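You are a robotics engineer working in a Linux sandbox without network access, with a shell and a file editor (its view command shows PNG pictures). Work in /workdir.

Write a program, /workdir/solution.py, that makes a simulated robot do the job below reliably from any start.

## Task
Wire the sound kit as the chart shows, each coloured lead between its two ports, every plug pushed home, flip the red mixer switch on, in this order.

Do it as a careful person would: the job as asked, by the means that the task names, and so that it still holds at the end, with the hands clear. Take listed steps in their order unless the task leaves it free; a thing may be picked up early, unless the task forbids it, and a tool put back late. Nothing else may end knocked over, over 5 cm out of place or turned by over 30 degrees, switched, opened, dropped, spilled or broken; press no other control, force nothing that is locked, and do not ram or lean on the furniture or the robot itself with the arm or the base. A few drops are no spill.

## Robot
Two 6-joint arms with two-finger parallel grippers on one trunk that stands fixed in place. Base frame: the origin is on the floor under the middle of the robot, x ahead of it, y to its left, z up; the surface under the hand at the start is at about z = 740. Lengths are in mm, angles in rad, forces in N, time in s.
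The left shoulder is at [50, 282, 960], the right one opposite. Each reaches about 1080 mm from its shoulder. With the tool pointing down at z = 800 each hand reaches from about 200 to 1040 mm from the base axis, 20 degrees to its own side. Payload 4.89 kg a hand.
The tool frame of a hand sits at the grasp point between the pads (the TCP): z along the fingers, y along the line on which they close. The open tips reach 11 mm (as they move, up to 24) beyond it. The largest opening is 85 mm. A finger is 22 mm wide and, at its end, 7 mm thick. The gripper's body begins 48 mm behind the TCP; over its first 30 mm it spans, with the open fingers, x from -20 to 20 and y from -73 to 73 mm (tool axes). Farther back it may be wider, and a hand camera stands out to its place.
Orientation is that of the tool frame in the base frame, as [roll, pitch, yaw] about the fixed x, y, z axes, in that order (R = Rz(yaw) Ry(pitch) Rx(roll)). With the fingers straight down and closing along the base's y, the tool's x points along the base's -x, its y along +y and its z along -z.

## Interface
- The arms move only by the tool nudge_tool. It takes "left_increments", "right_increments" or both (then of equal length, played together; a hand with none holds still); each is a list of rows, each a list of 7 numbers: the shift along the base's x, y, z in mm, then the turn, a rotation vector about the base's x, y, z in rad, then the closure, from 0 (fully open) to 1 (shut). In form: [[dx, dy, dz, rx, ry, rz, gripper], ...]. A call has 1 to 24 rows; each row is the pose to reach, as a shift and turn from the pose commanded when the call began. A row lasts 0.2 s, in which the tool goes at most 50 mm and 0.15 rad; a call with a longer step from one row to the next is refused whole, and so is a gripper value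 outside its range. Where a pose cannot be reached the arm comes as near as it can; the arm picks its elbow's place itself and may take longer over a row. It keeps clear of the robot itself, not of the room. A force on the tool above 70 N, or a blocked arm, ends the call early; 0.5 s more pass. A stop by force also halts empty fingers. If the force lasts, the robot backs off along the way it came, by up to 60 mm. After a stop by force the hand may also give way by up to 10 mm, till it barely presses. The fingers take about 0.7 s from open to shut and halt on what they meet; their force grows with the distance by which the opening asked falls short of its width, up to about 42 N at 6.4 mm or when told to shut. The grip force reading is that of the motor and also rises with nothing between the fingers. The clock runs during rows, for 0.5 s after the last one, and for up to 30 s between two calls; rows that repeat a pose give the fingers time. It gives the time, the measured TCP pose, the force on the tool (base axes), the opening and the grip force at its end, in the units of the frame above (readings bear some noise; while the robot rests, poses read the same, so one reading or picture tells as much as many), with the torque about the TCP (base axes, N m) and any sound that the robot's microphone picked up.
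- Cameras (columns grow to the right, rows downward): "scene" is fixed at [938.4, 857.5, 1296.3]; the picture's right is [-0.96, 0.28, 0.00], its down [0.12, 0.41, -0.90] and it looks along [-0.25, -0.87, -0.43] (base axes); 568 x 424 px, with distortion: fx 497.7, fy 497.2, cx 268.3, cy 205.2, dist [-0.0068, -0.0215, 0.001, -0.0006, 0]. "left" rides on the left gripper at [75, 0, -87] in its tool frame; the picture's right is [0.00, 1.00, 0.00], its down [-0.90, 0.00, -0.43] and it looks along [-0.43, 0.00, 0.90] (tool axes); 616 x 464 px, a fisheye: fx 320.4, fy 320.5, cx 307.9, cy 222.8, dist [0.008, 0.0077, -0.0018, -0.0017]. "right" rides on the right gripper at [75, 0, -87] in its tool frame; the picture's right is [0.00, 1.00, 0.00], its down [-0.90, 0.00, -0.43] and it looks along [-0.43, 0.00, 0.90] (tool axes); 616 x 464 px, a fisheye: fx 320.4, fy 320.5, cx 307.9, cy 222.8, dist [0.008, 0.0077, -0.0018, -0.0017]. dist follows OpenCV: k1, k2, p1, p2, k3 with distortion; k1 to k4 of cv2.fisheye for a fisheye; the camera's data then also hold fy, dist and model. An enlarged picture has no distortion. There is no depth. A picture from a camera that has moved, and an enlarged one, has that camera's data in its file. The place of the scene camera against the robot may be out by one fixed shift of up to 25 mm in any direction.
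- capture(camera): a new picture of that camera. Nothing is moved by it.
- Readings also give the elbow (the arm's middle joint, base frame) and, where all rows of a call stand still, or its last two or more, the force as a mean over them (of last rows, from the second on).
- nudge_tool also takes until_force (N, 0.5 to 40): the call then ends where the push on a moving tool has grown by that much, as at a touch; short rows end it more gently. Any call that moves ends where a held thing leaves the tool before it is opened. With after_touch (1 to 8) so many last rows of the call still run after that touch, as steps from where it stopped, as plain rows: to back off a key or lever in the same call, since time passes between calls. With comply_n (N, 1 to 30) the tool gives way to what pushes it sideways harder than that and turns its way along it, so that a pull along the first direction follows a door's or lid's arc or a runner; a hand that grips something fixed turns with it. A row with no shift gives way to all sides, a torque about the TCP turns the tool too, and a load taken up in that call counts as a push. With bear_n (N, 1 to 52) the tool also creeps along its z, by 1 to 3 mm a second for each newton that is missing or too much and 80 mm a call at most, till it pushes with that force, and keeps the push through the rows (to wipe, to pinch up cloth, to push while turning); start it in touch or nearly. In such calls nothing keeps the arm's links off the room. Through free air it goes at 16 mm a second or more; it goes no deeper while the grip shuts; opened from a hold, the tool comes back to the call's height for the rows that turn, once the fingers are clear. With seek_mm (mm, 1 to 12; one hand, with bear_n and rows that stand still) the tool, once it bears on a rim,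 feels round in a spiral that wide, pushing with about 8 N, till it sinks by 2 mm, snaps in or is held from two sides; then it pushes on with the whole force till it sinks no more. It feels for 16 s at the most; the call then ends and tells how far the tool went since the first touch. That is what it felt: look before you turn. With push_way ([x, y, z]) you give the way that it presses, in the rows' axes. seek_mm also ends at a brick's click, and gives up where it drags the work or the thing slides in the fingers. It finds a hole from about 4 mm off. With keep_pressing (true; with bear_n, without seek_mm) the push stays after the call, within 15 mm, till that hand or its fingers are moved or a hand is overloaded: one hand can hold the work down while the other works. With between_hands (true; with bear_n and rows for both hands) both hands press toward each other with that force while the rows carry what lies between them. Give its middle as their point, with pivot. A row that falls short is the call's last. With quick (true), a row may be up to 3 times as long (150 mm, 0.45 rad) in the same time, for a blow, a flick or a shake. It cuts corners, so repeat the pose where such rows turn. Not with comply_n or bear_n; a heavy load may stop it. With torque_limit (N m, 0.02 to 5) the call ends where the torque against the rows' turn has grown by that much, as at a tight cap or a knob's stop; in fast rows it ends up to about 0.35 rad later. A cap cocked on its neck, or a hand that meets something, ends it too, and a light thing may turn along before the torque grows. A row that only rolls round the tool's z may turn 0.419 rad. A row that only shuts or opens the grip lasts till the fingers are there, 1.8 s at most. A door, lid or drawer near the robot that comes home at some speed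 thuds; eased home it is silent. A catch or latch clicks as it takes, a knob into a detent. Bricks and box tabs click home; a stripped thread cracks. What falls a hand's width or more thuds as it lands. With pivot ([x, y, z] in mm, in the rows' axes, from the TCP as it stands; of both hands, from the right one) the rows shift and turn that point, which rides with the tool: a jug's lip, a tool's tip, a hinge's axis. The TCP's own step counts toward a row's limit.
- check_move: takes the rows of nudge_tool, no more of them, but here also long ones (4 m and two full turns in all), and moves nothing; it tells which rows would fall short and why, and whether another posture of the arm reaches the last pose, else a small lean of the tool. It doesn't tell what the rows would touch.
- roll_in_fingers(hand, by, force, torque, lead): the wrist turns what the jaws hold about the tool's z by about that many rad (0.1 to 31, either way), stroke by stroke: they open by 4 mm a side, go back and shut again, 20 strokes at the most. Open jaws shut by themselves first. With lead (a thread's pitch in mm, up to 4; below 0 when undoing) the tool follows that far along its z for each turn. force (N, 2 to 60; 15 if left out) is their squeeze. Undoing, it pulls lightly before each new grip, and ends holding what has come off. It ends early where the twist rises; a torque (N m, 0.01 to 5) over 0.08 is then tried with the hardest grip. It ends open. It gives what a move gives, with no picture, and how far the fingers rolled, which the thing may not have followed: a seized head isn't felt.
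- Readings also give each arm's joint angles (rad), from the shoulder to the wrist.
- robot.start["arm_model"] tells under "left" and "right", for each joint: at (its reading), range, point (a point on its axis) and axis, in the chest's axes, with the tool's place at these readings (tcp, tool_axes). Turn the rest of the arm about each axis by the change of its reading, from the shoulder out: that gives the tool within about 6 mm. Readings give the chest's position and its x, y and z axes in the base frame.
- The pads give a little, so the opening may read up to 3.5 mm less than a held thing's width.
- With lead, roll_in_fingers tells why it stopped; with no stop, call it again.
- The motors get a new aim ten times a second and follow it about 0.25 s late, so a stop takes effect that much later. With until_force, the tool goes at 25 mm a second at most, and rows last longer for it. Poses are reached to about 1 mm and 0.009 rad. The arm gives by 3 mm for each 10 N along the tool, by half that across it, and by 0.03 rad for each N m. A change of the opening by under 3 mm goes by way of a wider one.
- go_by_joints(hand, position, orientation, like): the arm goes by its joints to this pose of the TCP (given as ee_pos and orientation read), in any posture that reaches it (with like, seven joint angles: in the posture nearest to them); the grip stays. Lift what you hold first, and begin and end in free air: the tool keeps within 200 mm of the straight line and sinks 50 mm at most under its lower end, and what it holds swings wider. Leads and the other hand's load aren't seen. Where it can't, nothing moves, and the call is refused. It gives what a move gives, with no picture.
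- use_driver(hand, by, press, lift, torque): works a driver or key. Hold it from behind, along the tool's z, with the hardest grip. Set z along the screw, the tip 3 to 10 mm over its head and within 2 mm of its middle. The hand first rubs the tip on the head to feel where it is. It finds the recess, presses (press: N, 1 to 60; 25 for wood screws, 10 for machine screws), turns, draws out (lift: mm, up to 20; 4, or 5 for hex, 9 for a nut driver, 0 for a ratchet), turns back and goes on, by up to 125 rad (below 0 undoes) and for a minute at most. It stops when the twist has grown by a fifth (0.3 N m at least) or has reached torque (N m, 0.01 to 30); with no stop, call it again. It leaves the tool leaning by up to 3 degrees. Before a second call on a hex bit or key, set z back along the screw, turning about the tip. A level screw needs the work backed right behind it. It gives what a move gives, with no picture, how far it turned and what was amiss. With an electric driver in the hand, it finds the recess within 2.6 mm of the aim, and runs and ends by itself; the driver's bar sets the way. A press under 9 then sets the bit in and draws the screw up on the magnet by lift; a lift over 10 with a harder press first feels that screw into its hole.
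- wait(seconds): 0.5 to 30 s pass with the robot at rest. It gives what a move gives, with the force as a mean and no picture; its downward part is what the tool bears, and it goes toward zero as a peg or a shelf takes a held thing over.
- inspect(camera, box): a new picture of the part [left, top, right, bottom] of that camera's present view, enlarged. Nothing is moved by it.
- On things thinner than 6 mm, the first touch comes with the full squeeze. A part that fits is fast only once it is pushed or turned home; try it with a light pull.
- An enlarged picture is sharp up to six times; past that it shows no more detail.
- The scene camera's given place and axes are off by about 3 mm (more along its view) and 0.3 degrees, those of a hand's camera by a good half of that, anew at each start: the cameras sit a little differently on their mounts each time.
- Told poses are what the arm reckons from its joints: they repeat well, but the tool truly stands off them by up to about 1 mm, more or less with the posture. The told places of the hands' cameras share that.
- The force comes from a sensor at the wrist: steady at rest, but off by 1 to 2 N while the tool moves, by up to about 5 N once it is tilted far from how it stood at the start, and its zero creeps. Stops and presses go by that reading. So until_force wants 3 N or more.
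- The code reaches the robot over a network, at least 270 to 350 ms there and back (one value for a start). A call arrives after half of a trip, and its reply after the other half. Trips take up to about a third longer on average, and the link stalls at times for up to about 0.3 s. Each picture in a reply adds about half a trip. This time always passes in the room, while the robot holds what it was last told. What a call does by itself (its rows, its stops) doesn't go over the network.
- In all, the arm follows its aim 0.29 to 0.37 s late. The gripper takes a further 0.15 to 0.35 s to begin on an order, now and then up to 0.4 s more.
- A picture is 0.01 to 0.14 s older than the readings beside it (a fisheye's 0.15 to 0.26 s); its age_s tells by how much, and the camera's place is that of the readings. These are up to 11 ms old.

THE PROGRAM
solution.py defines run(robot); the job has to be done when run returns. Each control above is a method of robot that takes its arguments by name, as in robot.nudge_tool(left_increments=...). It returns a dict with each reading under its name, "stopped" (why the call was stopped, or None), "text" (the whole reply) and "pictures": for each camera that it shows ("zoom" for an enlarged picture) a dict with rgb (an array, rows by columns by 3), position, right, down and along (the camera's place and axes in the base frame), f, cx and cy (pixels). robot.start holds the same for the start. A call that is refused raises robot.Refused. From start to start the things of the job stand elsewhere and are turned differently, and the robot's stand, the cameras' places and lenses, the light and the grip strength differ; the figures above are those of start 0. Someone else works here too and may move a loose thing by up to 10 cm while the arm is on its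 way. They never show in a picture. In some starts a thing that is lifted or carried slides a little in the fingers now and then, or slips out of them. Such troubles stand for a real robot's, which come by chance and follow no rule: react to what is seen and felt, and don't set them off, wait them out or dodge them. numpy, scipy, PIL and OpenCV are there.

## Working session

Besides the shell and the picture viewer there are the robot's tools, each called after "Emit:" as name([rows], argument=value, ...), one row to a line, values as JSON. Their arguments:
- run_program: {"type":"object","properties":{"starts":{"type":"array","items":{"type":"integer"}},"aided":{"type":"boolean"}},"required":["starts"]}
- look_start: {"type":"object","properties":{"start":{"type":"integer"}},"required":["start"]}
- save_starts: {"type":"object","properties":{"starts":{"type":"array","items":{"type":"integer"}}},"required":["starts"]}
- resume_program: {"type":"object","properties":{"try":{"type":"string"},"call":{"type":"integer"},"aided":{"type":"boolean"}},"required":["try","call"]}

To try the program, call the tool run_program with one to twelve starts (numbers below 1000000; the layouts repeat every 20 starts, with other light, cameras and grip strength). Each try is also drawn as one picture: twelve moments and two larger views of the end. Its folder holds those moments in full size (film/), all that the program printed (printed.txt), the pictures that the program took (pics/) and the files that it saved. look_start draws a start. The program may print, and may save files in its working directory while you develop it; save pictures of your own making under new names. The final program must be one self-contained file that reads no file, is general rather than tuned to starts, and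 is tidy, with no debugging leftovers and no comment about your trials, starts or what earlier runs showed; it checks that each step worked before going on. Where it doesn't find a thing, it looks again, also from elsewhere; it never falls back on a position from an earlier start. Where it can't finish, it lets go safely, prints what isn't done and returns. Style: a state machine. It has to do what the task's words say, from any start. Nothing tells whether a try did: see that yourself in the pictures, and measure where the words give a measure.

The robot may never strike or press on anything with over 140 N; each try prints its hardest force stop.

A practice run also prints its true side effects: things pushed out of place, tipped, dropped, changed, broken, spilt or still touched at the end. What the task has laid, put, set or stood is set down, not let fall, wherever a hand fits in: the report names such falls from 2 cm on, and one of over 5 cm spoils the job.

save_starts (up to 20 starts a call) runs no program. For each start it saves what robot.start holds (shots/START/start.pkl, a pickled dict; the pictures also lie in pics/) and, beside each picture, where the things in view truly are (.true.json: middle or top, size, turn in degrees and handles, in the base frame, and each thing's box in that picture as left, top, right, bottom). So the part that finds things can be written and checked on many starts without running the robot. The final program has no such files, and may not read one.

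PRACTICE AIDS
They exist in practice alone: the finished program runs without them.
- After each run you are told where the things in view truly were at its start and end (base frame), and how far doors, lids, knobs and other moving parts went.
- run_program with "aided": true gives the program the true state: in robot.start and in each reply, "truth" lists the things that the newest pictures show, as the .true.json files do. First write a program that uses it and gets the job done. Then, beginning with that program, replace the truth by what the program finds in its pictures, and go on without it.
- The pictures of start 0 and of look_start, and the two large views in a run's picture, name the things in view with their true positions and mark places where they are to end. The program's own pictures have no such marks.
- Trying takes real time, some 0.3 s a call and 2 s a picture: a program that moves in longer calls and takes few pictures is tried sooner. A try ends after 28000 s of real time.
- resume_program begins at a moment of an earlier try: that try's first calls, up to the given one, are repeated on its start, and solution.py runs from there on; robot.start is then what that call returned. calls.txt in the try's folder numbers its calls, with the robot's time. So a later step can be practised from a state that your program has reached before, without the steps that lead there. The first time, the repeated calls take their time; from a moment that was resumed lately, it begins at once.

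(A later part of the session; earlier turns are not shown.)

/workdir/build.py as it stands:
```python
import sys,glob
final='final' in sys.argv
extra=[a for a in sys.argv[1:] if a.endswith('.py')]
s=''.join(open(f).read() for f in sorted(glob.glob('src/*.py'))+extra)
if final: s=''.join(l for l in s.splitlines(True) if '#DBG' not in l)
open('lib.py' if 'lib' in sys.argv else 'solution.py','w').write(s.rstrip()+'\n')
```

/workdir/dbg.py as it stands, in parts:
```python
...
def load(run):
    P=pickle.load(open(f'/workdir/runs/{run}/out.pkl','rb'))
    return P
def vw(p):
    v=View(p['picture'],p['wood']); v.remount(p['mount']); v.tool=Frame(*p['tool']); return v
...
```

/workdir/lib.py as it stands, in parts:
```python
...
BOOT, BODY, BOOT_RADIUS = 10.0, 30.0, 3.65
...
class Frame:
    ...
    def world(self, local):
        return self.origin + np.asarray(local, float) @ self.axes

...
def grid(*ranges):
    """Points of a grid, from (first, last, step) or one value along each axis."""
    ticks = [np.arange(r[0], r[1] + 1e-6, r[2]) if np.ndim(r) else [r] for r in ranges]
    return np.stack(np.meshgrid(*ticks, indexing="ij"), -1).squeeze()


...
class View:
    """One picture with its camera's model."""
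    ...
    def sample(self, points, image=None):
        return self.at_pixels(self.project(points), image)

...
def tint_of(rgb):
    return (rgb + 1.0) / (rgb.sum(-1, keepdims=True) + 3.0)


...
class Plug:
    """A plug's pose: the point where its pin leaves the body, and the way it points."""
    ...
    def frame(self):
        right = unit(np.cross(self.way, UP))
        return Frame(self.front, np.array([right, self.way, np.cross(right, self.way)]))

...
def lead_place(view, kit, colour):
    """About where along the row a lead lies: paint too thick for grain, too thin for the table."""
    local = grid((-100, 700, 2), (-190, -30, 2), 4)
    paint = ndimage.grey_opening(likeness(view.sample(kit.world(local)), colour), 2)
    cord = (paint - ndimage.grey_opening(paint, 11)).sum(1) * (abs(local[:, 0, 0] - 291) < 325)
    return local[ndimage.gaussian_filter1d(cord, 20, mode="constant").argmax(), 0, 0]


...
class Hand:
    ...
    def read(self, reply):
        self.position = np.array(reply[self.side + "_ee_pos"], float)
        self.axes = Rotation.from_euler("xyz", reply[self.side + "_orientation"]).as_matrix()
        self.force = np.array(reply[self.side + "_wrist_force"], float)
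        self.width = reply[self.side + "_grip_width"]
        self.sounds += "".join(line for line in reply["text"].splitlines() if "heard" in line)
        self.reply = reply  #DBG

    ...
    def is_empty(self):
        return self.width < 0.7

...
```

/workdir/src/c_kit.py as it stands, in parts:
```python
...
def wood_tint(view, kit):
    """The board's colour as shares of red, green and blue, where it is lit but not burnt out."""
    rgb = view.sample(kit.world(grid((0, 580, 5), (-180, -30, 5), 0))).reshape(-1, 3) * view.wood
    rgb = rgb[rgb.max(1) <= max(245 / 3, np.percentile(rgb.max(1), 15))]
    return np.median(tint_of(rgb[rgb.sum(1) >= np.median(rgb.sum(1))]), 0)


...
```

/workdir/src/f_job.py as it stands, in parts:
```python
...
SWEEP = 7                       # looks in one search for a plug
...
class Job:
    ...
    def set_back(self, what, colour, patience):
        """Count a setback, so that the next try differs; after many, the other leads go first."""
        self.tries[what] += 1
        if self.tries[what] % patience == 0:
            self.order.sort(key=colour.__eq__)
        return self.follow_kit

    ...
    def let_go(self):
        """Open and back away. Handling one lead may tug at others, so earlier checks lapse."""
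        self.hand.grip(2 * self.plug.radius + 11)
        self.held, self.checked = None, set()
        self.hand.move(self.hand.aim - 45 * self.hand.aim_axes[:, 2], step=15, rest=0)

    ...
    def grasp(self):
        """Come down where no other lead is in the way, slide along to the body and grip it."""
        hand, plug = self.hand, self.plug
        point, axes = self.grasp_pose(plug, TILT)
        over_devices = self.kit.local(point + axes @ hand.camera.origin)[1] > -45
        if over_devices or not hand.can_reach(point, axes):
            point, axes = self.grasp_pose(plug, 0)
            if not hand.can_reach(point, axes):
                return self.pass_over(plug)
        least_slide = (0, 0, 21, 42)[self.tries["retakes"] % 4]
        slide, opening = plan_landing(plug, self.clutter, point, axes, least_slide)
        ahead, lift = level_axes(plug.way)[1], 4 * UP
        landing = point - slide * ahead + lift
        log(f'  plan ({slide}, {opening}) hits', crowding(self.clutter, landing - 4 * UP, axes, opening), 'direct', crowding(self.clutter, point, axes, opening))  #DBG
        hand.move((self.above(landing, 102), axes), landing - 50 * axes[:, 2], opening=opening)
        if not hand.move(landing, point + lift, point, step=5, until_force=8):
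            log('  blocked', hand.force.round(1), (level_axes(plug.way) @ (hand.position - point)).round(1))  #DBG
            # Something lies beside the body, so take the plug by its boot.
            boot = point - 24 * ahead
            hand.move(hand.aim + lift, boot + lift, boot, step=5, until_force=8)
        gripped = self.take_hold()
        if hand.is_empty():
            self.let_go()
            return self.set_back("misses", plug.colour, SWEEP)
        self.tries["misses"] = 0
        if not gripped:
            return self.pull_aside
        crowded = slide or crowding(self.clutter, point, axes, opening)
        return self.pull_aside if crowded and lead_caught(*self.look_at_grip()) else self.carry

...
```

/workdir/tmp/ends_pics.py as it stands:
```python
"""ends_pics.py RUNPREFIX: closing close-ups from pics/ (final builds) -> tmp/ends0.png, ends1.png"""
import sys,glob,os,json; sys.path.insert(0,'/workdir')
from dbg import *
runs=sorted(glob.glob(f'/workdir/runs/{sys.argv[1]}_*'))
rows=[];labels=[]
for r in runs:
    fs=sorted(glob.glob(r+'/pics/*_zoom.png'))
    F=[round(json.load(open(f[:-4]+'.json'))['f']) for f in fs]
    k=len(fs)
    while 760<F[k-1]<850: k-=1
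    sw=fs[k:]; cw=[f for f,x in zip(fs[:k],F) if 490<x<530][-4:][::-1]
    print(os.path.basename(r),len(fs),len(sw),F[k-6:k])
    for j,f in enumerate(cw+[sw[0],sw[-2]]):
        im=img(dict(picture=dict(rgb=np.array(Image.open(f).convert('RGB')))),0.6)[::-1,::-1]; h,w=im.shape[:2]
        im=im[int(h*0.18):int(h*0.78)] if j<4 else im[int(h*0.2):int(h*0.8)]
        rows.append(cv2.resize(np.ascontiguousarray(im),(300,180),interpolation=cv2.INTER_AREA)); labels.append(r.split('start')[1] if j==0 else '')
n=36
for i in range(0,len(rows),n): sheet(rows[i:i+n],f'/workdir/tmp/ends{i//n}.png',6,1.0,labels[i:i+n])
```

```bash
cd /workdir && python3 - <<'E'
def sub(f,a,b):
    s=open(f).read(); assert s.count(a)==1,(f,a,s.count(a)); open(f,'w').write(s.replace(a,b))
sub('src/f_job.py','''        if hand.is_empty():
            self.let_go()
            return self.set_back("misses", plug.colour, SWEEP)
        self.tries["misses"] = 0
        if not gripped:
            return self.pull_aside
''','''        self.tries["misses"] = self.tries["misses"] + 1 if hand.is_empty() else 0
        if not gripped:
            return self.lay_down if hand.is_empty() else self.pull_aside
''')
E
python3 build.py lib && python3 build.py && cat > tmp/wood_test.py <<'E'
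import sys,io,contextlib,glob; sys.path.insert(0,'/workdir')
from dbg import *
TRUE=dict(yellow=15, white=127, red=239, orange=351, blue=463, green=575)
for d in sorted(glob.glob('/workdir/runs/038_*')+glob.glob('/workdir/runs/025_*')):
    r=d.split('/')[-1]; P=load(r); S=pickle.load(open(d+'/state.pkl','rb')); kit=Frame(*S['kit'])
    v=View(P[0]['picture'],P[0]['wood']); w=wood_tint(v,kit)
    raw=(3*v.wood*v.sample(kit.world(grid((0,580,5),(-180,-30,5),0)))).reshape(-1,3)
    m=[p for p in P if p['state']=='measure_kit'][0]
    pl={c:int(lead_place(View(m['picture'],w),kit,c)) for c in TRUE}
    # white plug tint from the held picture
    t=[]
    for p in P:
        if p.get('what')=='held' and p['plug'][0]=='white':
            pg=Plug(*p['plug']); skin=pg.frame().world(grid((-3,3,3),(4-BODY,-3,2),pg.radius-1))
            for ww in (S['wood'],w):
                q=dict(p); q['wood']=ww; t.append(np.median(tint_of(vw(q).sample(skin)).reshape(-1,3),0).round(3))
            break
    print(r,S['wood'].round(3),w.round(3),'clipped',(raw.max(1)>245).mean().round(2),[pl[c]-TRUE[c] for c in TRUE],*t)
E
python3 tmp/wood_test.py
```

```text
025_start31337 [0.394 0.344 0.262] [0.395 0.344 0.261] clipped 0.0 [-1, -7, -1, -1, 1, 3] [0.282 0.316 0.401] [0.282 0.316 0.401]
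025_start412708 [0.413 0.344 0.243] [0.413 0.344 0.243] clipped 0.0 [7, -3, -1, 1, 5, 5] [0.281 0.317 0.401] [0.281 0.317 0.4  ]
025_start48202 [0.401 0.345 0.253] [0.401 0.345 0.253] clipped 0.0 [7, -3, 1, 1, 3, 3] [0.283 0.315 0.402] [0.283 0.315 0.402]
025_start640000 [0.413 0.342 0.244] [0.413 0.342 0.245] clipped 0.0 [13, -1, 1, 1, 3, 5] [0.283 0.316 0.402] [0.283 0.316 0.401]
025_start999983 [0.402 0.342 0.256] [0.402 0.342 0.256] clipped 0.0 [3, -7, -1, 3, 7, 5] [0.284 0.318 0.397] [0.284 0.318 0.397]
038_start101 [0.364 0.352 0.283] [0.364 0.352 0.283] clipped 0.01 [9, -1, 1, 3, 3, 3] [0.275 0.318 0.404] [0.275 0.318 0.404]
038_start143 [0.41  0.342 0.247] [0.411 0.342 0.247] clipped 0.02 [3, -3, 1, 1, 3, 3] [0.281 0.315 0.403] [0.28  0.315 0.404]
038_start145 [0.427 0.338 0.235] [0.427 0.338 0.235] clipped 0.02 [3, -5, -1, -1, 1, 5] [0.284 0.317 0.4  ] [0.284 0.317 0.4  ]
038_start193 [0.402 0.346 0.252] [0.402 0.346 0.252] clipped 0.0 [9, -1, 1, 3, 3, 3] [0.279 0.317 0.404] [0.279 0.317 0.403]
038_start205 [0.398 0.352 0.251] [0.403 0.351 0.246] clipped 0.25 [1, -5, -3, 1, 3, 3] [0.287 0.318 0.395] [0.282 0.317 0.401]
038_start206 [0.41  0.337 0.25 ] [0.421 0.335 0.243] clipped 0.31 [3, -9, -3, -1, 1, 1] [0.289 0.315 0.394] [0.279 0.316 0.403]
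038_start212 [0.373 0.361 0.265] [0.374 0.361 0.265] clipped 0.0 [3, -5, -1, 1, 3, 3] [0.277 0.317 0.406] [0.277 0.317 0.406]
038_start223 [0.41  0.345 0.245] [0.41  0.345 0.245] clipped 0.0 [7, -3, -1, -1, 1, 3] [0.282 0.315 0.402] [0.281 0.315 0.402]
038_start252 [0.39  0.349 0.253] [0.413 0.343 0.244] clipped 0.34 [7, -5, -3, 1, 3, 3] [0.296 0.311 0.391] [0.278 0.315 0.405]
038_start319524 [0.445 0.34  0.214] [0.445 0.34  0.214] clipped 0.0 [7, -1, 1, -3, 5, 5] [0.282 0.316 0.402] [0.282 0.316 0.402]
038_start50002 [0.434 0.35  0.215] [0.434 0.35  0.215] clipped 0.0 [9, -3, -1, -3, -1, -1]
038_start50017 [0.411 0.346 0.243] [0.411 0.346 0.243] clipped 0.0 [1, -5, -3, -1, 1, 3] [0.276 0.317 0.406] [0.277 0.317 0.406]
```

Emit:
run_program(starts=[252,50002,188,209,155,147,50003,220,177,181,206,11])

```text
start 252: the program ran to its end; ended at 794 s after 330 calls; force stops 0; side effects: none; picture: runs/039_start252/film.png
truly, at the start (base frame, mm): red lead middle [694.0, 110.0, 752.0]; red plug middle [794.0, 50.0, 756.0], turned -134.0 degrees; red plug middle [759.0, 13.0, 756.0], turned -134.0 degrees; yellow lead middle [849.0, 272.0, 752.0]; yellow plug middle [949.0, 212.0, 756.0], turned -134.0 degrees; yellow plug middle [914.0, 175.0, 756.0], turned -134.0 degrees; blue lead middle [539.0, -51.0, 752.0]; blue plug middle [634.0, -106.0, 755.0], turned -134.0 degrees; blue plug middle [598.0, -144.0, 755.0], turned -134.0 degrees; white lead middle [772.0, 191.0, 752.0]; white plug middle [872.0, 131.0, 756.0], turned -134.0 degrees; white plug middle [836.0, 94.0, 756.0], turned -134.0 degrees; green lead middle [462.0, -133.0, 752.0]; green plug middle [562.0, -192.0, 756.0], turned -134.0 degrees; green plug middle [526.0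, -230.0, 756.0], turned -134.0 degrees; orange lead middle [617.0, 29.0, 752.0]
truly, at the end (base frame, mm): red lead middle [868.0, 192.0, 767.0]; red plug middle [990.0, 158.0, 781.0], turned -134.0 degrees; red plug middle [907.0, 71.0, 781.0], turned -134.0 degrees; yellow lead middle [837.0, 160.0, 765.0]; yellow plug middle [955.0, 122.0, 781.0], turned -134.0 degrees; yellow plug middle [878.0, 41.0, 781.0], turned -134.0 degrees; blue lead middle [712.0, 24.0, 766.0]; blue plug middle [839.0, 12.0, 781.0], turned -134.0 degrees; blue plug middle [731.0, -101.0, 781.0], turned -134.0 degrees; white lead middle [682.0, -8.0, 764.0]; white plug middle [811.0, -29.0, 781.0], turned -134.0 degrees; white plug middle [705.0, -140.0, 781.0], turned -134.0 degrees; green lead middle [644.0, -49.0, 768.0]; green plug middle [782.0, -59.0, 781.0], turned -134.0 degrees; green plug middle [673.0, -173.0, 781.0], turned -134.0 degrees; orange lead middle [530.0, -161.0, 764.0]
All plugs are home and the mixer is on.

start 50002: the program ran to its end; ended at 760 s after 334 calls; force stops 0; side effects: none; picture: runs/039_start50002/film.png
truly, at the start (base frame, mm): red lead middle [676.0, 145.0, 752.0]; red plug middle [770.0, 77.0, 756.0], turned -139.0 degrees; red plug middle [731.0, 43.0, 756.0], turned -139.0 degrees; yellow lead middle [845.0, 293.0, 752.0]; yellow plug middle [939.0, 224.0, 756.0], turned -139.0 degrees; yellow plug middle [900.0, 190.0, 756.0], turned -139.0 degrees; blue lead middle [507.0, -2.0, 752.0]; blue plug middle [596.0, -65.0, 755.0], turned -139.0 degrees; blue plug middle [557.0, -99.0, 755.0], turned -139.0 degrees; white lead middle [761.0, 219.0, 752.0]; white plug middle [855.0, 150.0, 756.0],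 turned -139.0 degrees; white plug middle [816.0, 116.0, 756.0], turned -139.0 degrees; green lead middle [423.0, -76.0, 752.0]; green plug middle [517.0, -144.0, 756.0], turned -139.0 degrees; green plug middle [478.0, -178.0, 756.0], turned -139.0 degrees; orange lead middle [592.0, 72.0, 752.0]
truly, at the end (base frame, mm): red lead middle [856.0, 211.0, 766.0]; red plug middle [974.0, 166.0, 781.0], turned -139.0 degrees; red plug middle [884.0, 87.0, 781.0], turned -139.0 degrees; yellow lead middle [823.0, 182.0, 765.0]; yellow plug middle [937.0, 133.0, 781.0], turned -139.0 degrees; yellow plug middle [852.0, 60.0, 781.0], turned -139.0 degrees; blue lead middle [686.0, 58.0, 766.0]; blue plug middle [811.0, 34.0, 781.0], turned -139.0 degrees; blue plug middle [693.0, -69.0, 781.0], turned -139.0 degrees; white lead middle [653.0, 28.0, 764.0]; white plug middle [780.0, -4.0, 781.0], turned -139.0 degrees; white plug middle [664.0, -105.0, 781.0], turned -139.0 degrees; green lead middle [611.0, -9.0, 768.0]; green plug middle [748.0, -31.0, 781.0], turned -139.0 degrees; green plug middle [629.0, -135.0, 781.0], turned -139.0 degrees; orange lead middle [488.0, -111.0, 764.0]
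All plugs are home and the mixer is on.

start 188: the program ran to its end; ended at 771 s after 333 calls; force stops 0; side effects: none; picture: runs/039_start188/film.png
truly, at the start (base frame, mm): red lead middle [648.0, 167.0, 752.0]; red plug middle [752.0, 113.0, 756.0], turned -130.0 degrees; red plug middle [718.0, 74.0, 756.0], turned -130.0 degrees; yellow lead middle [793.0, 338.0, 752.0]; yellow plug middle [897.0, 284.0, 756.0], turned -130.0 degrees; yellow plug middle [863.0, 245.0, 756.0], turned -130.0 degrees; blue lead middle [504.0, -4.0, 752.0]; blue plug middle [601.0, -52.0, 755.0], turned -130.0 degrees; blue plug middle [568.0, -92.0, 755.0], turned -130.0 degrees; white lead middle [721.0, 252.0, 752.0]; white plug middle [824.0, 199.0, 756.0], turned -130.0 degrees; white plug middle [791.0, 159.0, 756.0], turned -130.0 degrees; green lead middle [432.0, -90.0, 752.0]; green plug middle [535.0, -143.0, 756.0], turned -130.0 degrees; green plug middle [501.0, -183.0, 756.0], turned -130.0 degrees; orange lead middle [576.0, 82.0, 752.0]
truly, at the end (base frame, mm): red lead middle [817.0, 259.0, 767.0]; red plug middle [940.0, 233.0, 781.0], turned -130.0 degrees; red plug middle [863.0, 141.0, 781.0], turned -130.0 degrees; yellow lead middle [788.0, 225.0, 765.0]; yellow plug middle [908.0, 195.0, 781.0], turned -130.0 degrees; yellow plug middle [836.0, 109.0, 781.0], turned -130.0 degrees; blue lead middle [672.0, 83.0, 766.0]; blue plug middle [798.0, 77.0, 781.0], turned -130.0 degrees; blue plug middle [698.0, -42.0, 781.0], turned -130.0 degrees; white lead middle [643.0, 48.0, 764.0]; white plug middle [774.0, 36.0, 781.0], turned -130.0 degrees; white plug middle [674.0, -82.0, 781.0], turned -130.0 degrees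; green lead middle [607.0, 4.0, 768.0]; green plug middle [746.0, 3.0, 781.0], turned -130.0 degrees; green plug middle [644.0, -117.0, 781.0], turned -130.0 degrees; orange lead middle [502.0, -113.0, 764.0]
All plugs are home and the mixer is on.

start 209: the program ran to its end; ended at 728 s after 336 calls; force stops 0; side effects: none; picture: runs/039_start209/film.png
truly, at the start (base frame, mm): red lead middle [686.0, 209.0, 752.0]; red plug middle [781.0, 142.0, 756.0], turned -138.0 degrees; red plug middle [743.0, 107.0, 756.0], turned -138.0 degrees; yellow lead middle [852.0, 359.0, 752.0]; yellow plug middle [947.0, 293.0, 756.0], turned -138.0 degrees; yellow plug middle [909.0, 258.0, 756.0], turned -138.0 degrees; blue lead middle [520.0, 58.0, 752.0]; blue plug middle [610.0, -3.0, 755.0], turned -138.0 degrees; blue plug middle [572.0, -38.0, 755.0], turned -138.0 degrees; white lead middle [769.0, 284.0, 752.0]; white plug middle [864.0, 217.0, 756.0], turned -138.0 degrees; white plug middle [826.0, 183.0, 756.0], turned -138.0 degrees; green lead middle [437.0, -17.0, 752.0]; green plug middle [533.0, -84.0, 756.0], turned -138.0 degrees; green plug middle [494.0, -119.0, 756.0], turned -138.0 degrees; orange lead middle [603.0, 133.0, 752.0]
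truly, at the end (base frame, mm): red lead middle [865.0, 279.0, 767.0]; red plug middle [984.0, 237.0, 781.0], turned -138.0 degrees; red plug middle [895.0, 156.0, 781.0], turned -138.0 degrees; yellow lead middle [832.0, 249.0, 765.0]; yellow plug middle [947.0, 203.0, 781.0], turned -138.0 degrees; yellow plug middle [864.0, 128.0, 781.0], turned -138.0 degrees; blue lead middle [698.0, 123.0, 767.0]; blue plug middle [823.0, 101.0, 781.0], turned -137.0 degrees; blue plug middle [708.0, -4.0, 781.0], turned -138.0 degrees; white lead middle [665.0, 92.0, 764.0]; white plug middle [793.0, 63.0, 781.0], turned -138.0 degrees; white plug middle [679.0, -41.0, 781.0], turned -138.0 degrees; green lead middle [625.0, 55.0, 768.0]; green plug middle [762.0, 35.0, 781.0], turned -138.0 degrees; green plug middle [645.0, -71.0, 781.0], turned -138.0 degrees; orange lead middle [505.0, -48.0, 765.0]
All plugs are home and the mixer is on.

start 155: the program ran to its end; ended at 741 s after 325 calls; force stops 0; side effects: none; picture: runs/039_start155/film.png
truly, at the start (base frame, mm): red lead middle [648.0, 212.0, 752.0]; red plug middle [747.0, 151.0, 756.0], turned -135.0 degrees; red plug middle [711.0, 114.0, 756.0], turned -135.0 degrees; yellow lead middle [805.0, 371.0, 752.0]; yellow plug middle [904.0, 310.0, 756.0], turned -135.0 degrees; yellow plug middle [868.0, 273.0, 756.0], turned -135.0 degrees; blue lead middle [490.0, 53.0, 752.0]; blue plug middle [584.0, -3.0, 755.0], turned -135.0 degrees; blue plug middle [547.0, -40.0, 755.0], turned -135.0 degrees; white lead middle [727.0, 292.0, 752.0]; white plug middle [826.0, 230.0, 756.0], turned -135.0 degrees; white plug middle [789.0, 193.0, 756.0], turned -135.0 degrees; green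 lead middle [412.0, -27.0, 752.0]; green plug middle [511.0, -88.0, 756.0], turned -135.0 degrees; green plug middle [474.0, -125.0, 756.0], turned -135.0 degrees; orange lead middle [569.0, 132.0, 752.0]
truly, at the end (base frame, mm): red lead middle [823.0, 292.0, 767.0]; red plug middle [944.0, 256.0, 781.0], turned -134.0 degrees; red plug middle [860.0, 170.0, 781.0], turned -135.0 degrees; yellow lead middle [792.0, 260.0, 765.0]; yellow plug middle [909.0, 220.0, 781.0], turned -135.0 degrees; yellow plug middle [830.0, 141.0, 781.0], turned -135.0 degrees; blue lead middle [665.0, 127.0, 766.0]; blue plug middle [791.0, 112.0, 781.0], turned -134.0 degrees; blue plug middle [681.0, 1.0, 781.0], turned -135.0 degrees; white lead middle [634.0, 95.0, 764.0]; white plug middle [763.0, 72.0, 781.0], turned -135.0 degrees; white plug middle [655.0, -37.0, 781.0], turned -135.0 degrees; green lead middle [595.0, 55.0, 768.0]; green plug middle [733.0, 42.0, 781.0], turned -135.0 degrees; green plug middle [622.0, -70.0, 781.0], turned -135.0 degrees; orange lead middle [480.0, -55.0, 764.0]
All plugs are home and the mixer is on.

start 147: the program ran to its end; ended at 738 s after 328 calls; force stops 0; side effects: none; picture: runs/039_start147/film.png
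truly, at the start (base frame, mm): red lead middle [644.0, 202.0, 752.0]; red plug middle [742.0, 137.0, 756.0], turned -136.0 degrees; red plug middle [704.0, 101.0, 756.0], turned -136.0 degrees; yellow lead middle [806.0, 356.0, 752.0]; yellow plug middle [903.0, 293.0, 756.0], turned -136.0 degrees; yellow plug middle [866.0, 257.0, 756.0], turned -136.0 degrees; blue lead middle [483.0, 46.0, 752.0]; blue plug middle [575.0, -12.0, 755.0], turned -136.0 degrees; blue plug middle [537.0, -48.0, 755.0], turned -136.0 degrees; white lead middle [725.0, 279.0, 752.0]; white plug middle [823.0, 215.0, 756.0], turned -136.0 degrees; white plug middle [785.0, 179.0, 756.0], turned -136.0 degrees; green lead middle [402.0, -32.0, 752.0]; green plug middle [500.0, -96.0, 756.0], turned -136.0 degrees; green plug middle [462.0, -132.0, 756.0], turned -136.0 degrees; orange lead middle [564.0, 124.0, 752.0]
truly, at the end (base frame, mm): red lead middle [822.0, 276.0, 766.0]; red plug middle [941.0, 237.0, 781.0], turned -136.0 degrees; red plug middle [855.0, 154.0, 781.0], turned -136.0 degrees; yellow lead middle [789.0, 245.0, 765.0]; yellow plug middle [905.0, 202.0, 781.0], turned -136.0 degrees; yellow plug middle [825.0, 125.0, 781.0], turned -136.0 degrees; blue lead middle [659.0, 115.0, 766.0]; blue plug middle [785.0, 97.0, 781.0], turned -136.0 degrees; blue plug middle [672.0, -11.0, 781.0], turned -136.0 degrees; white lead middle [627.0, 84.0, 764.0]; white plug middle [755.0, 58.0, 781.0], turned -136.0 degrees; white plug middle [644.0, -49.0, 781.0], turned -136.0 degrees; green lead middle [587.0, 44.0, 769.0]; green plug middle [725.0, 29.0, 781.0], turned -136.0 degrees; green plug middle [611.0, -81.0, 781.0], turned -136.0 degrees; orange lead middle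 [471.0, -61.0, 764.0]
All plugs are home and the mixer is on.

start 50003: the program ran to its end; ended at 727 s after 334 calls; force stops 0; side effects: none; picture: runs/039_start50003/film.png
truly, at the start (base frame, mm): red lead middle [722.0, 254.0, 752.0]; red plug middle [817.0, 186.0, 756.0], turned -138.0 degrees; red plug middle [778.0, 151.0, 756.0], turned -138.0 degrees; yellow lead middle [889.0, 402.0, 752.0]; yellow plug middle [984.0, 335.0, 756.0], turned -138.0 degrees; yellow plug middle [946.0, 300.0, 756.0], turned -138.0 degrees; blue lead middle [555.0, 105.0, 752.0]; blue plug middle [645.0, 43.0, 755.0], turned -138.0 degrees; blue plug middle [606.0, 8.0, 755.0], turned -138.0 degrees; white lead middle [806.0, 328.0, 752.0]; white plug middle [901.0, 260.0, 756.0], turned -138.0 degrees; white plug middle [862.0, 226.0, 756.0], turned -138.0 degrees; green lead middle [472.0, 30.0, 752.0]; green plug middle [566.0, -38.0, 756.0], turned -138.0 degrees; green plug middle [528.0, -72.0, 756.0], turned -138.0 degrees; orange lead middle [639.0, 179.0, 752.0]
truly, at the end (base frame, mm): red lead middle [903.0, 322.0, 767.0]; red plug middle [1021.0, 278.0, 781.0], turned -138.0 degrees; red plug middle [931.0, 199.0, 781.0], turned -138.0 degrees; yellow lead middle [869.0, 292.0, 765.0]; yellow plug middle [984.0, 245.0, 781.0], turned -138.0 degrees; yellow plug middle [900.0, 171.0, 781.0], turned -138.0 degrees; blue lead middle [734.0, 167.0, 766.0]; blue plug middle [859.0, 145.0, 781.0], turned -138.0 degrees; blue plug middle [742.0, 41.0, 781.0], turned -139.0 degrees; white lead middle [701.0, 137.0, 764.0]; white plug middle [828.0, 107.0, 781.0], turned -138.0 degrees; white plug middle [713.0, 4.0, 781.0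], turned -138.0 degrees; green lead middle [660.0, 100.0, 768.0]; green plug middle [797.0, 79.0, 781.0], turned -138.0 degrees; green plug middle [679.0, -26.0, 781.0], turned -139.0 degrees; orange lead middle [539.0, -1.0, 765.0]
All plugs are home and the mixer is on.

start 220: the program ran to its end; ended at 763 s after 333 calls; force stops 0; side effects: none; picture: runs/039_start220/film.png
truly, at the start (base frame, mm): red lead middle [701.0, 147.0, 752.0]; red plug middle [796.0, 80.0, 756.0], turned -138.0 degrees; red plug middle [757.0, 45.0, 756.0], turned -138.0 degrees; yellow lead middle [867.0, 297.0, 752.0]; yellow plug middle [962.0, 229.0, 756.0], turned -138.0 degrees; yellow plug middle [924.0, 195.0, 756.0], turned -138.0 degrees; blue lead middle [534.0, -2.0, 752.0]; blue plug middle [624.0, -64.0, 755.0], turned -138.0 degrees; blue plug middle [585.0, -99.0, 755.0], turned -138.0 degrees; white lead middle [784.0, 222.0, 752.0]; white plug middle [879.0, 155.0, 756.0], turned -138.0 degrees; white plug middle [841.0, 120.0, 756.0], turned -138.0 degrees; green lead middle [451.0, -78.0, 752.0]; green plug middle [546.0, -145.0, 756.0], turned -138.0 degrees; green plug middle [507.0, -179.0, 756.0], turned -138.0 degrees; orange lead middle [617.0, 72.0, 752.0]
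truly, at the end (base frame, mm): red lead middle [880.0, 216.0, 766.0]; red plug middle [999.0, 172.0, 781.0], turned -138.0 degrees; red plug middle [909.0, 92.0, 781.0], turned -138.0 degrees; yellow lead middle [847.0, 186.0, 765.0]; yellow plug middle [962.0, 139.0, 781.0], turned -138.0 degrees; yellow plug middle [878.0, 64.0, 781.0], turned -138.0 degrees; blue lead middle [712.0, 60.0, 766.0]; blue plug middle [837.0, 38.0, 781.0], turned -138.0 degrees; blue plug middle [721.0, -66.0, 781.0], turned -138.0 degrees; white lead middle [679.0, 30.0, 764.0]; white plug middle [807.0, 0.0, 781.0], turned -138.0 degrees; white plug middle [692.0, -103.0, 781.0], turned -138.0 degrees; green lead middle [638.0, -9.0, 768.0]; green plug middle [775.0, -28.0, 781.0], turned -138.0 degrees; green plug middle [658.0, -134.0, 781.0], turned -138.0 degrees; orange lead middle [516.0, -111.0, 765.0]
All plugs are home and the mixer is on.

start 177: the program ran to its end; ended at 779 s after 336 calls; force stops 0; side effects: none; picture: runs/039_start177/film.png
truly, at the start (base frame, mm): red lead middle [687.0, 146.0, 752.0]; red plug middle [785.0, 82.0, 756.0], turned -136.0 degrees; red plug middle [747.0, 45.0, 756.0], turned -136.0 degrees; yellow lead middle [848.0, 301.0, 752.0]; yellow plug middle [946.0, 237.0, 756.0], turned -136.0 degrees; yellow plug middle [909.0, 201.0, 756.0], turned -136.0 degrees; blue lead middle [526.0, -10.0, 752.0]; blue plug middle [618.0, -68.0, 755.0], turned -136.0 degrees; blue plug middle [581.0, -104.0, 755.0], turned -136.0 degrees; white lead middle [768.0, 223.0, 752.0]; white plug middle [865.0, 159.0, 756.0], turned -136.0 degrees; white plug middle [828.0, 123.0, 756.0], turned -136.0 degrees;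 green lead middle [446.0, -88.0, 752.0]; green plug middle [543.0, -152.0, 756.0], turned -136.0 degrees; green plug middle [506.0, -188.0, 756.0], turned -136.0 degrees; orange lead middle [607.0, 67.0, 752.0]
truly, at the end (base frame, mm): red lead middle [865.0, 221.0, 767.0]; red plug middle [984.0, 182.0, 781.0], turned -136.0 degrees; red plug middle [898.0, 99.0, 781.0], turned -136.0 degrees; yellow lead middle [831.0, 189.0, 765.0]; yellow plug middle [948.0, 147.0, 781.0], turned -136.0 degrees; yellow plug middle [868.0, 69.0, 781.0], turned -136.0 degrees; blue lead middle [702.0, 60.0, 767.0]; blue plug middle [828.0, 42.0, 781.0], turned -136.0 degrees; blue plug middle [716.0, -67.0, 781.0], turned -136.0 degrees; white lead middle [670.0, 28.0, 764.0]; white plug middle [799.0, 3.0, 781.0], turned -136.0 degrees; white plug middle [688.0, -104.0, 781.0], turned -136.0 degrees; green lead middle [631.0, -11.0, 768.0]; green plug middle [769.0, -27.0, 781.0], turned -136.0 degrees; green plug middle [655.0, -136.0, 781.0], turned -136.0 degrees; orange lead middle [513.0, -118.0, 765.0]
All plugs are home and the mixer is on.

start 181: the program ran to its end; ended at 744 s after 325 calls; force stops 0; side effects: none; picture: runs/039_start181/film.png
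truly, at the start (base frame, mm): red lead middle [698.0, 126.0, 752.0]; red plug middle [796.0, 63.0, 756.0], turned -136.0 degrees; red plug middle [759.0, 27.0, 756.0], turned -136.0 degrees; yellow lead middle [858.0, 283.0, 752.0]; yellow plug middle [956.0, 220.0, 756.0], turned -136.0 degrees; yellow plug middle [919.0, 183.0, 756.0], turned -136.0 degrees; blue lead middle [538.0, -31.0, 752.0]; blue plug middle [630.0, -88.0, 755.0], turned -136.0 degrees; blue plug middle [593.0, -125.0, 755.0], turned -136.0 degrees; white lead middle [778.0, 204.0, 752.0]; white plug middle [876.0, 141.0, 756.0], turned -136.0 degrees; white plug middle [839.0, 105.0, 756.0], turned -136.0 degrees; green lead middle [458.0, -110.0, 752.0]; green plug middle [556.0, -172.0, 756.0], turned -136.0 degrees; green plug middle [519.0, -209.0, 756.0], turned -136.0 degrees; orange lead middle [618.0, 48.0, 752.0]
truly, at the end (base frame, mm): red lead middle [874.0, 203.0, 766.0]; red plug middle [995.0, 165.0, 781.0], turned -135.0 degrees; red plug middle [909.0, 81.0, 781.0], turned -136.0 degrees; yellow lead middle [842.0, 171.0, 765.0]; yellow plug middle [959.0, 130.0, 781.0], turned -136.0 degrees; yellow plug middle [879.0, 51.0, 781.0], turned -136.0 degrees; blue lead middle [713.0, 40.0, 766.0]; blue plug middle [839.0, 23.0, 781.0], turned -135.0 degrees; blue plug middle [727.0, -86.0, 781.0], turned -136.0 degrees; white lead middle [682.0, 9.0, 764.0]; white plug middle [810.0, -16.0, 781.0], turned -135.0 degrees; white plug middle [700.0, -124.0, 781.0], turned -136.0 degrees; green lead middle [642.0, -32.0, 769.0]; green plug middle [780.0, -46.0, 781.0], turned -135.0 degrees; green plug middle [667.0, -156.0, 781.0], turned -135.0 degrees; orange lead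 middle [525.0, -139.0, 764.0]
All plugs are home and the mixer is on.

start 206: the program ran to its end; ended at 746 s after 328 calls; force stops 0; side effects: none; picture: runs/039_start206/film.png
truly, at the start (base frame, mm): red lead middle [689.0, 124.0, 752.0]; red plug middle [788.0, 63.0, 756.0], turned -134.0 degrees; red plug middle [752.0, 26.0, 756.0], turned -134.0 degrees; yellow lead middle [845.0, 285.0, 752.0]; yellow plug middle [944.0, 224.0, 756.0], turned -134.0 degrees; yellow plug middle [908.0, 187.0, 756.0], turned -134.0 degrees; blue lead middle [532.0, -36.0, 752.0]; blue plug middle [626.0, -91.0, 755.0], turned -134.0 degrees; blue plug middle [590.0, -129.0, 755.0], turned -134.0 degrees; white lead middle [767.0, 204.0, 752.0]; white plug middle [866.0, 144.0, 756.0], turned -134.0 degrees; white plug middle [830.0, 106.0, 756.0], turned -134.0 degrees; green lead middle [454.0, -117.0, 752.0]; green plug middle [553.0, -177.0, 756.0], turned -134.0 degrees; green plug middle [517.0, -214.0, 756.0], turned -134.0 degrees; orange lead middle [610.0, 44.0, 752.0]
truly, at the end (base frame, mm): red lead middle [863.0, 204.0, 767.0]; red plug middle [984.0, 169.0, 781.0], turned -134.0 degrees; red plug middle [900.0, 83.0, 781.0], turned -134.0 degrees; yellow lead middle [832.0, 173.0, 765.0]; yellow plug middle [949.0, 134.0, 781.0], turned -134.0 degrees; yellow plug middle [871.0, 53.0, 781.0], turned -134.0 degrees; blue lead middle [705.0, 38.0, 766.0]; blue plug middle [832.0, 24.0, 781.0], turned -134.0 degrees; blue plug middle [723.0, -87.0, 781.0], turned -135.0 degrees; white lead middle [675.0, 6.0, 764.0]; white plug middle [804.0, -16.0, 781.0], turned -134.0 degrees; white plug middle [696.0, -126.0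, 781.0], turned -134.0 degrees; green lead middle [636.0, -35.0, 769.0]; green plug middle [775.0, -46.0, 781.0], turned -134.0 degrees; green plug middle [664.0, -159.0, 781.0], turned -134.0 degrees; orange lead middle [522.0, -145.0, 764.0]
All plugs are home and the mixer is on.

start 11: the program ran to its end; ended at 785 s after 340 calls; force stops 0; side effects: none; picture: runs/039_start11/film.png
truly, at the start (base frame, mm): red lead middle [700.0, 139.0, 752.0]; red plug middle [794.0, 70.0, 756.0], turned -139.0 degrees; red plug middle [755.0, 36.0, 756.0], turned -139.0 degrees; yellow lead middle [870.0, 285.0, 752.0]; yellow plug middle [964.0, 216.0, 756.0], turned -139.0 degrees; yellow plug middle [924.0, 182.0, 756.0], turned -139.0 degrees; blue lead middle [530.0, -7.0, 752.0]; blue plug middle [619.0, -70.0, 755.0], turned -139.0 degrees; blue plug middle [579.0, -104.0, 755.0], turned -139.0 degrees; white lead middle [785.0, 212.0, 752.0]; white plug middle [879.0, 143.0, 756.0], turned -139.0 degrees; white plug middle [839.0, 109.0, 756.0], turned -139.0 degrees; green lead middle [446.0, -80.0, 752.0]; green plug middle [539.0, -149.0, 756.0], turned -139.0 degrees; green plug middle [500.0, -183.0, 756.0], turned -139.0 degrees; orange lead middle [615.0, 66.0, 752.0]
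truly, at the end (base frame, mm): red lead middle [882.0, 204.0, 767.0]; red plug middle [1000.0, 158.0, 781.0], turned -139.0 degrees; red plug middle [908.0, 80.0, 781.0], turned -139.0 degrees; yellow lead middle [848.0, 175.0, 765.0]; yellow plug middle [962.0, 126.0, 781.0], turned -139.0 degrees; yellow plug middle [877.0, 53.0, 781.0], turned -139.0 degrees; blue lead middle [711.0, 53.0, 767.0]; blue plug middle [835.0, 27.0, 781.0], turned -139.0 degrees; blue plug middle [717.0, -74.0, 781.0], turned -140.0 degrees; white lead middle [677.0, 23.0, 764.0]; white plug middle [804.0, -10.0, 781.0], turned -139.0 degrees; white plug middle [687.0, -110.0, 781.0], turned -140.0 degrees; green lead middle [635.0, -14.0, 768.0]; green plug middle [772.0, -37.0, 781.0], turned -139.0 degrees; green plug middle [652.0, -140.0, 781.0], turned -140.0 degrees; orange lead middle [512.0, -113.0, 765.0]
All plugs are home and the mixer is on.
```

```bash
cd /workdir && python3 tmp/audit.py 039; for d in runs/039_*; do echo $d $(grep -c -E "^[0-9]+ choose_plug" $d/log.txt) $(grep -E "^[0-9]+ " $d/log.txt | awk '{print $2}' | sort | uniq -c | awk '{printf "%s:%s ",$2,$1}' | sed 's/check_plug:12 //;s/carry:12 //;s/enter_port:12 //;s/grasp:12 //;s/line_up:12 //;s/measure_plug:12 //;s/push_home:12 //;s/choose_plug:13 //'); done; python3 tmp/ends_pics.py 039
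```

```text
adjust rings (>=15)              n=  12 [23. 23. 23. 24. 24.]  lo 039_start147 | hi 039_start209
adjust std                       n=  12 [0.11 0.11 0.16 0.28 0.3 ]  lo 039_start147 | hi 039_start209
chart votes                      n=  12 [ 8.   13.28 35.5  52.14 55.  ]  lo 039_start147 | hi 039_start220
chart kinds                      n=  12 [1. 1. 1. 1. 1.]  lo 039_start11 | hi 039_start50003
spot true (lowest wanted)        n= 144 [0.66 0.69 0.96 1.06 1.07]  lo 039_start11 | hi 039_start188
spot next/true                   n= 117 [0.31 0.32 0.39 0.55 0.61]  lo 039_start188 white2 | hi 039_start177 orange1
spot second/first (>0.7)         n=  72 [0.64 0.67 0.96 1.   1.  ]  lo 039_start11 red2 | hi 039_start50002 yellow2
lying share (>0.35)              n= 144 [0.61 0.64 0.88 1.   1.  ]  lo 039_start206 #79green | hi 039_start50003 #31white
grip width err (<1.3)            n= 144 [-0.5  -0.5   0.    0.11  0.2 ]  lo 039_start147 blue | hi 039_start177 orange
carried width err                n= 144 [-0.5 -0.5  0.   0.2  0.2]  lo 039_start11 red | hi 039_start177 orange
carried F                        n= 144 [0.24 0.41 1.14 2.28 2.43]  lo 039_start147 yellow | hi 039_start188 red
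held share (>0.75)               n= 144 [0.82 0.82 0.96 1.   1.  ]  lo 039_start147 #14orange | hi 039_start50003 #75green
slid side                        n= 144 [-1.1 -1.  -0.1  0.9  1. ]  lo 039_start50002 | hi 039_start155
slid along                       n= 144 [-1.   -0.71  0.4   1.41  1.6 ]  lo 039_start147 | hi 039_start50003
slid up                          n= 144 [-0.5  -0.4   0.1   0.41  0.5 ]  lo 039_start147 | hi 039_start50003
slid pitch                       n= 144 [-2.8  -0.81  0.1   0.9   1.3 ]  lo 039_start220 | hi 039_start147
ring none                        n= 144 [0. 0. 0. 0. 0.]  lo 039_start11 | hi 039_start50003
ring du                          n= 144 [-0.9  -0.6  -0.    0.53  0.9 ]  lo 039_start11 | hi 039_start50002
ring dn                          n= 144 [-1.   -0.31  1.25  2.91  3.5 ]  lo 039_start209 | hi 039_start11
entry stopped                    n= 144 [0. 0. 0. 0. 0.]  lo 039_start11 | hi 039_start50003
entry depth (>5)                 n= 144 [7.4 7.5 8.6 9.4 9.5]  lo 039_start206 blue | hi 039_start220 white
entry F                          n= 144 [0.41 0.73 2.36 5.89 6.39]  lo 039_start11 | hi 039_start181
push F                           n= 427 [ 8.1  8.4 12.5 19.2 21.2]  lo 039_start220 | hi 039_start177
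gap (<1.3) check_plug            n= 144 [-1.9 -0.8 -0.2  0.2  0.3]  lo 039_start50002 #39yellow | hi 039_start50003 #33white
gap share (>0.35) check_plug     n= 144 [0.92 0.92 1.   1.   1.  ]  lo 039_start11 #45yellow | hi 039_start50003 #76green
gap (<1.3) check_wiring          n= 144 [-1.6  -0.53 -0.    0.4   0.6 ]  lo 039_start209 #85yellow | hi 039_start252 #85yellow
gap share (>0.35) check_wiring   n= 144 [0.61 0.64 0.93 1.   1.  ]  lo 039_start11 #86yellow | hi 039_start50003 #87red
LAG                              n=   1 [18.89 18.89 18.89 18.89 18.89]  lo 039_start220 measure_plug | hi 039_start220 measure_plug
runs/039_start11 13 check_wiring:1 find_board:1 find_ports:1 finish:1 measure_kit:1 park_right_hand:1 read_chart:1 switch_on:2
runs/039_start147 13 check_wiring:1 find_board:1 find_ports:1 finish:1 measure_kit:1 park_right_hand:1 read_chart:1 switch_on:2
runs/039_start155 13 check_wiring:1 find_board:1 find_ports:1 finish:1 measure_kit:1 park_right_hand:1 read_chart:1 switch_on:2
runs/039_start177 13 check_wiring:1 find_board:1 find_ports:1 finish:1 measure_kit:1 park_right_hand:1 read_chart:1 switch_on:2
runs/039_start181 13 check_wiring:1 find_board:1 find_ports:1 finish:1 measure_kit:1 park_right_hand:1 read_chart:1 switch_on:2
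runs/039_start188 13 check_wiring:1 find_board:1 find_ports:1 finish:1 measure_kit:1 park_right_hand:1 read_chart:1 switch_on:2
runs/039_start206 13 check_wiring:1 find_board:1 find_ports:1 finish:1 measure_kit:1 park_right_hand:1 read_chart:1 switch_on:2
runs/039_start209 13 check_wiring:1 find_board:1 find_ports:1 finish:1 measure_kit:1 park_right_hand:1 read_chart:1 switch_on:2
runs/039_start220 13 check_wiring:1 find_board:1 find_ports:1 finish:1 measure_kit:1 park_right_hand:1 read_chart:1 switch_on:2
runs/039_start252 13 check_wiring:1 find_board:1 find_ports:1 finish:1 measure_kit:1 park_right_hand:1 read_chart:1 switch_on:2
runs/039_start50002 13 check_wiring:1 find_board:1 find_ports:1 finish:1 measure_kit:1 park_right_hand:1 read_chart:1 switch_on:2
runs/039_start50003 13 check_wiring:1 find_board:1 find_ports:1 finish:1 measure_kit:1 park_right_hand:1 read_chart:1 switch_on:2
039_start11 76 4 [1041, 1365, 510, 509, 511, 511]
039_start147 76 4 [1038, 1364, 512, 512, 513, 512]
039_start155 76 4 [1038, 1365, 511, 511, 512, 511]
039_start177 76 4 [1040, 1365, 510, 510, 510, 510]
039_start181 76 4 [1043, 1365, 511, 511, 512, 512]
039_start188 76 4 [1037, 1364, 512, 513, 513, 513]
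039_start206 76 4 [1039, 1364, 512, 512, 512, 512]
039_start209 76 4 [1042, 1365, 511, 510, 511, 510]
039_start220 76 4 [1040, 1365, 512, 512, 512, 511]
039_start252 76 4 [1040, 1364, 512, 512, 513, 512]
039_start50002 76 4 [1041, 1364, 512, 512, 513, 513]
039_start50003 77 4 [1043, 1365, 510, 511, 510, 510]
```

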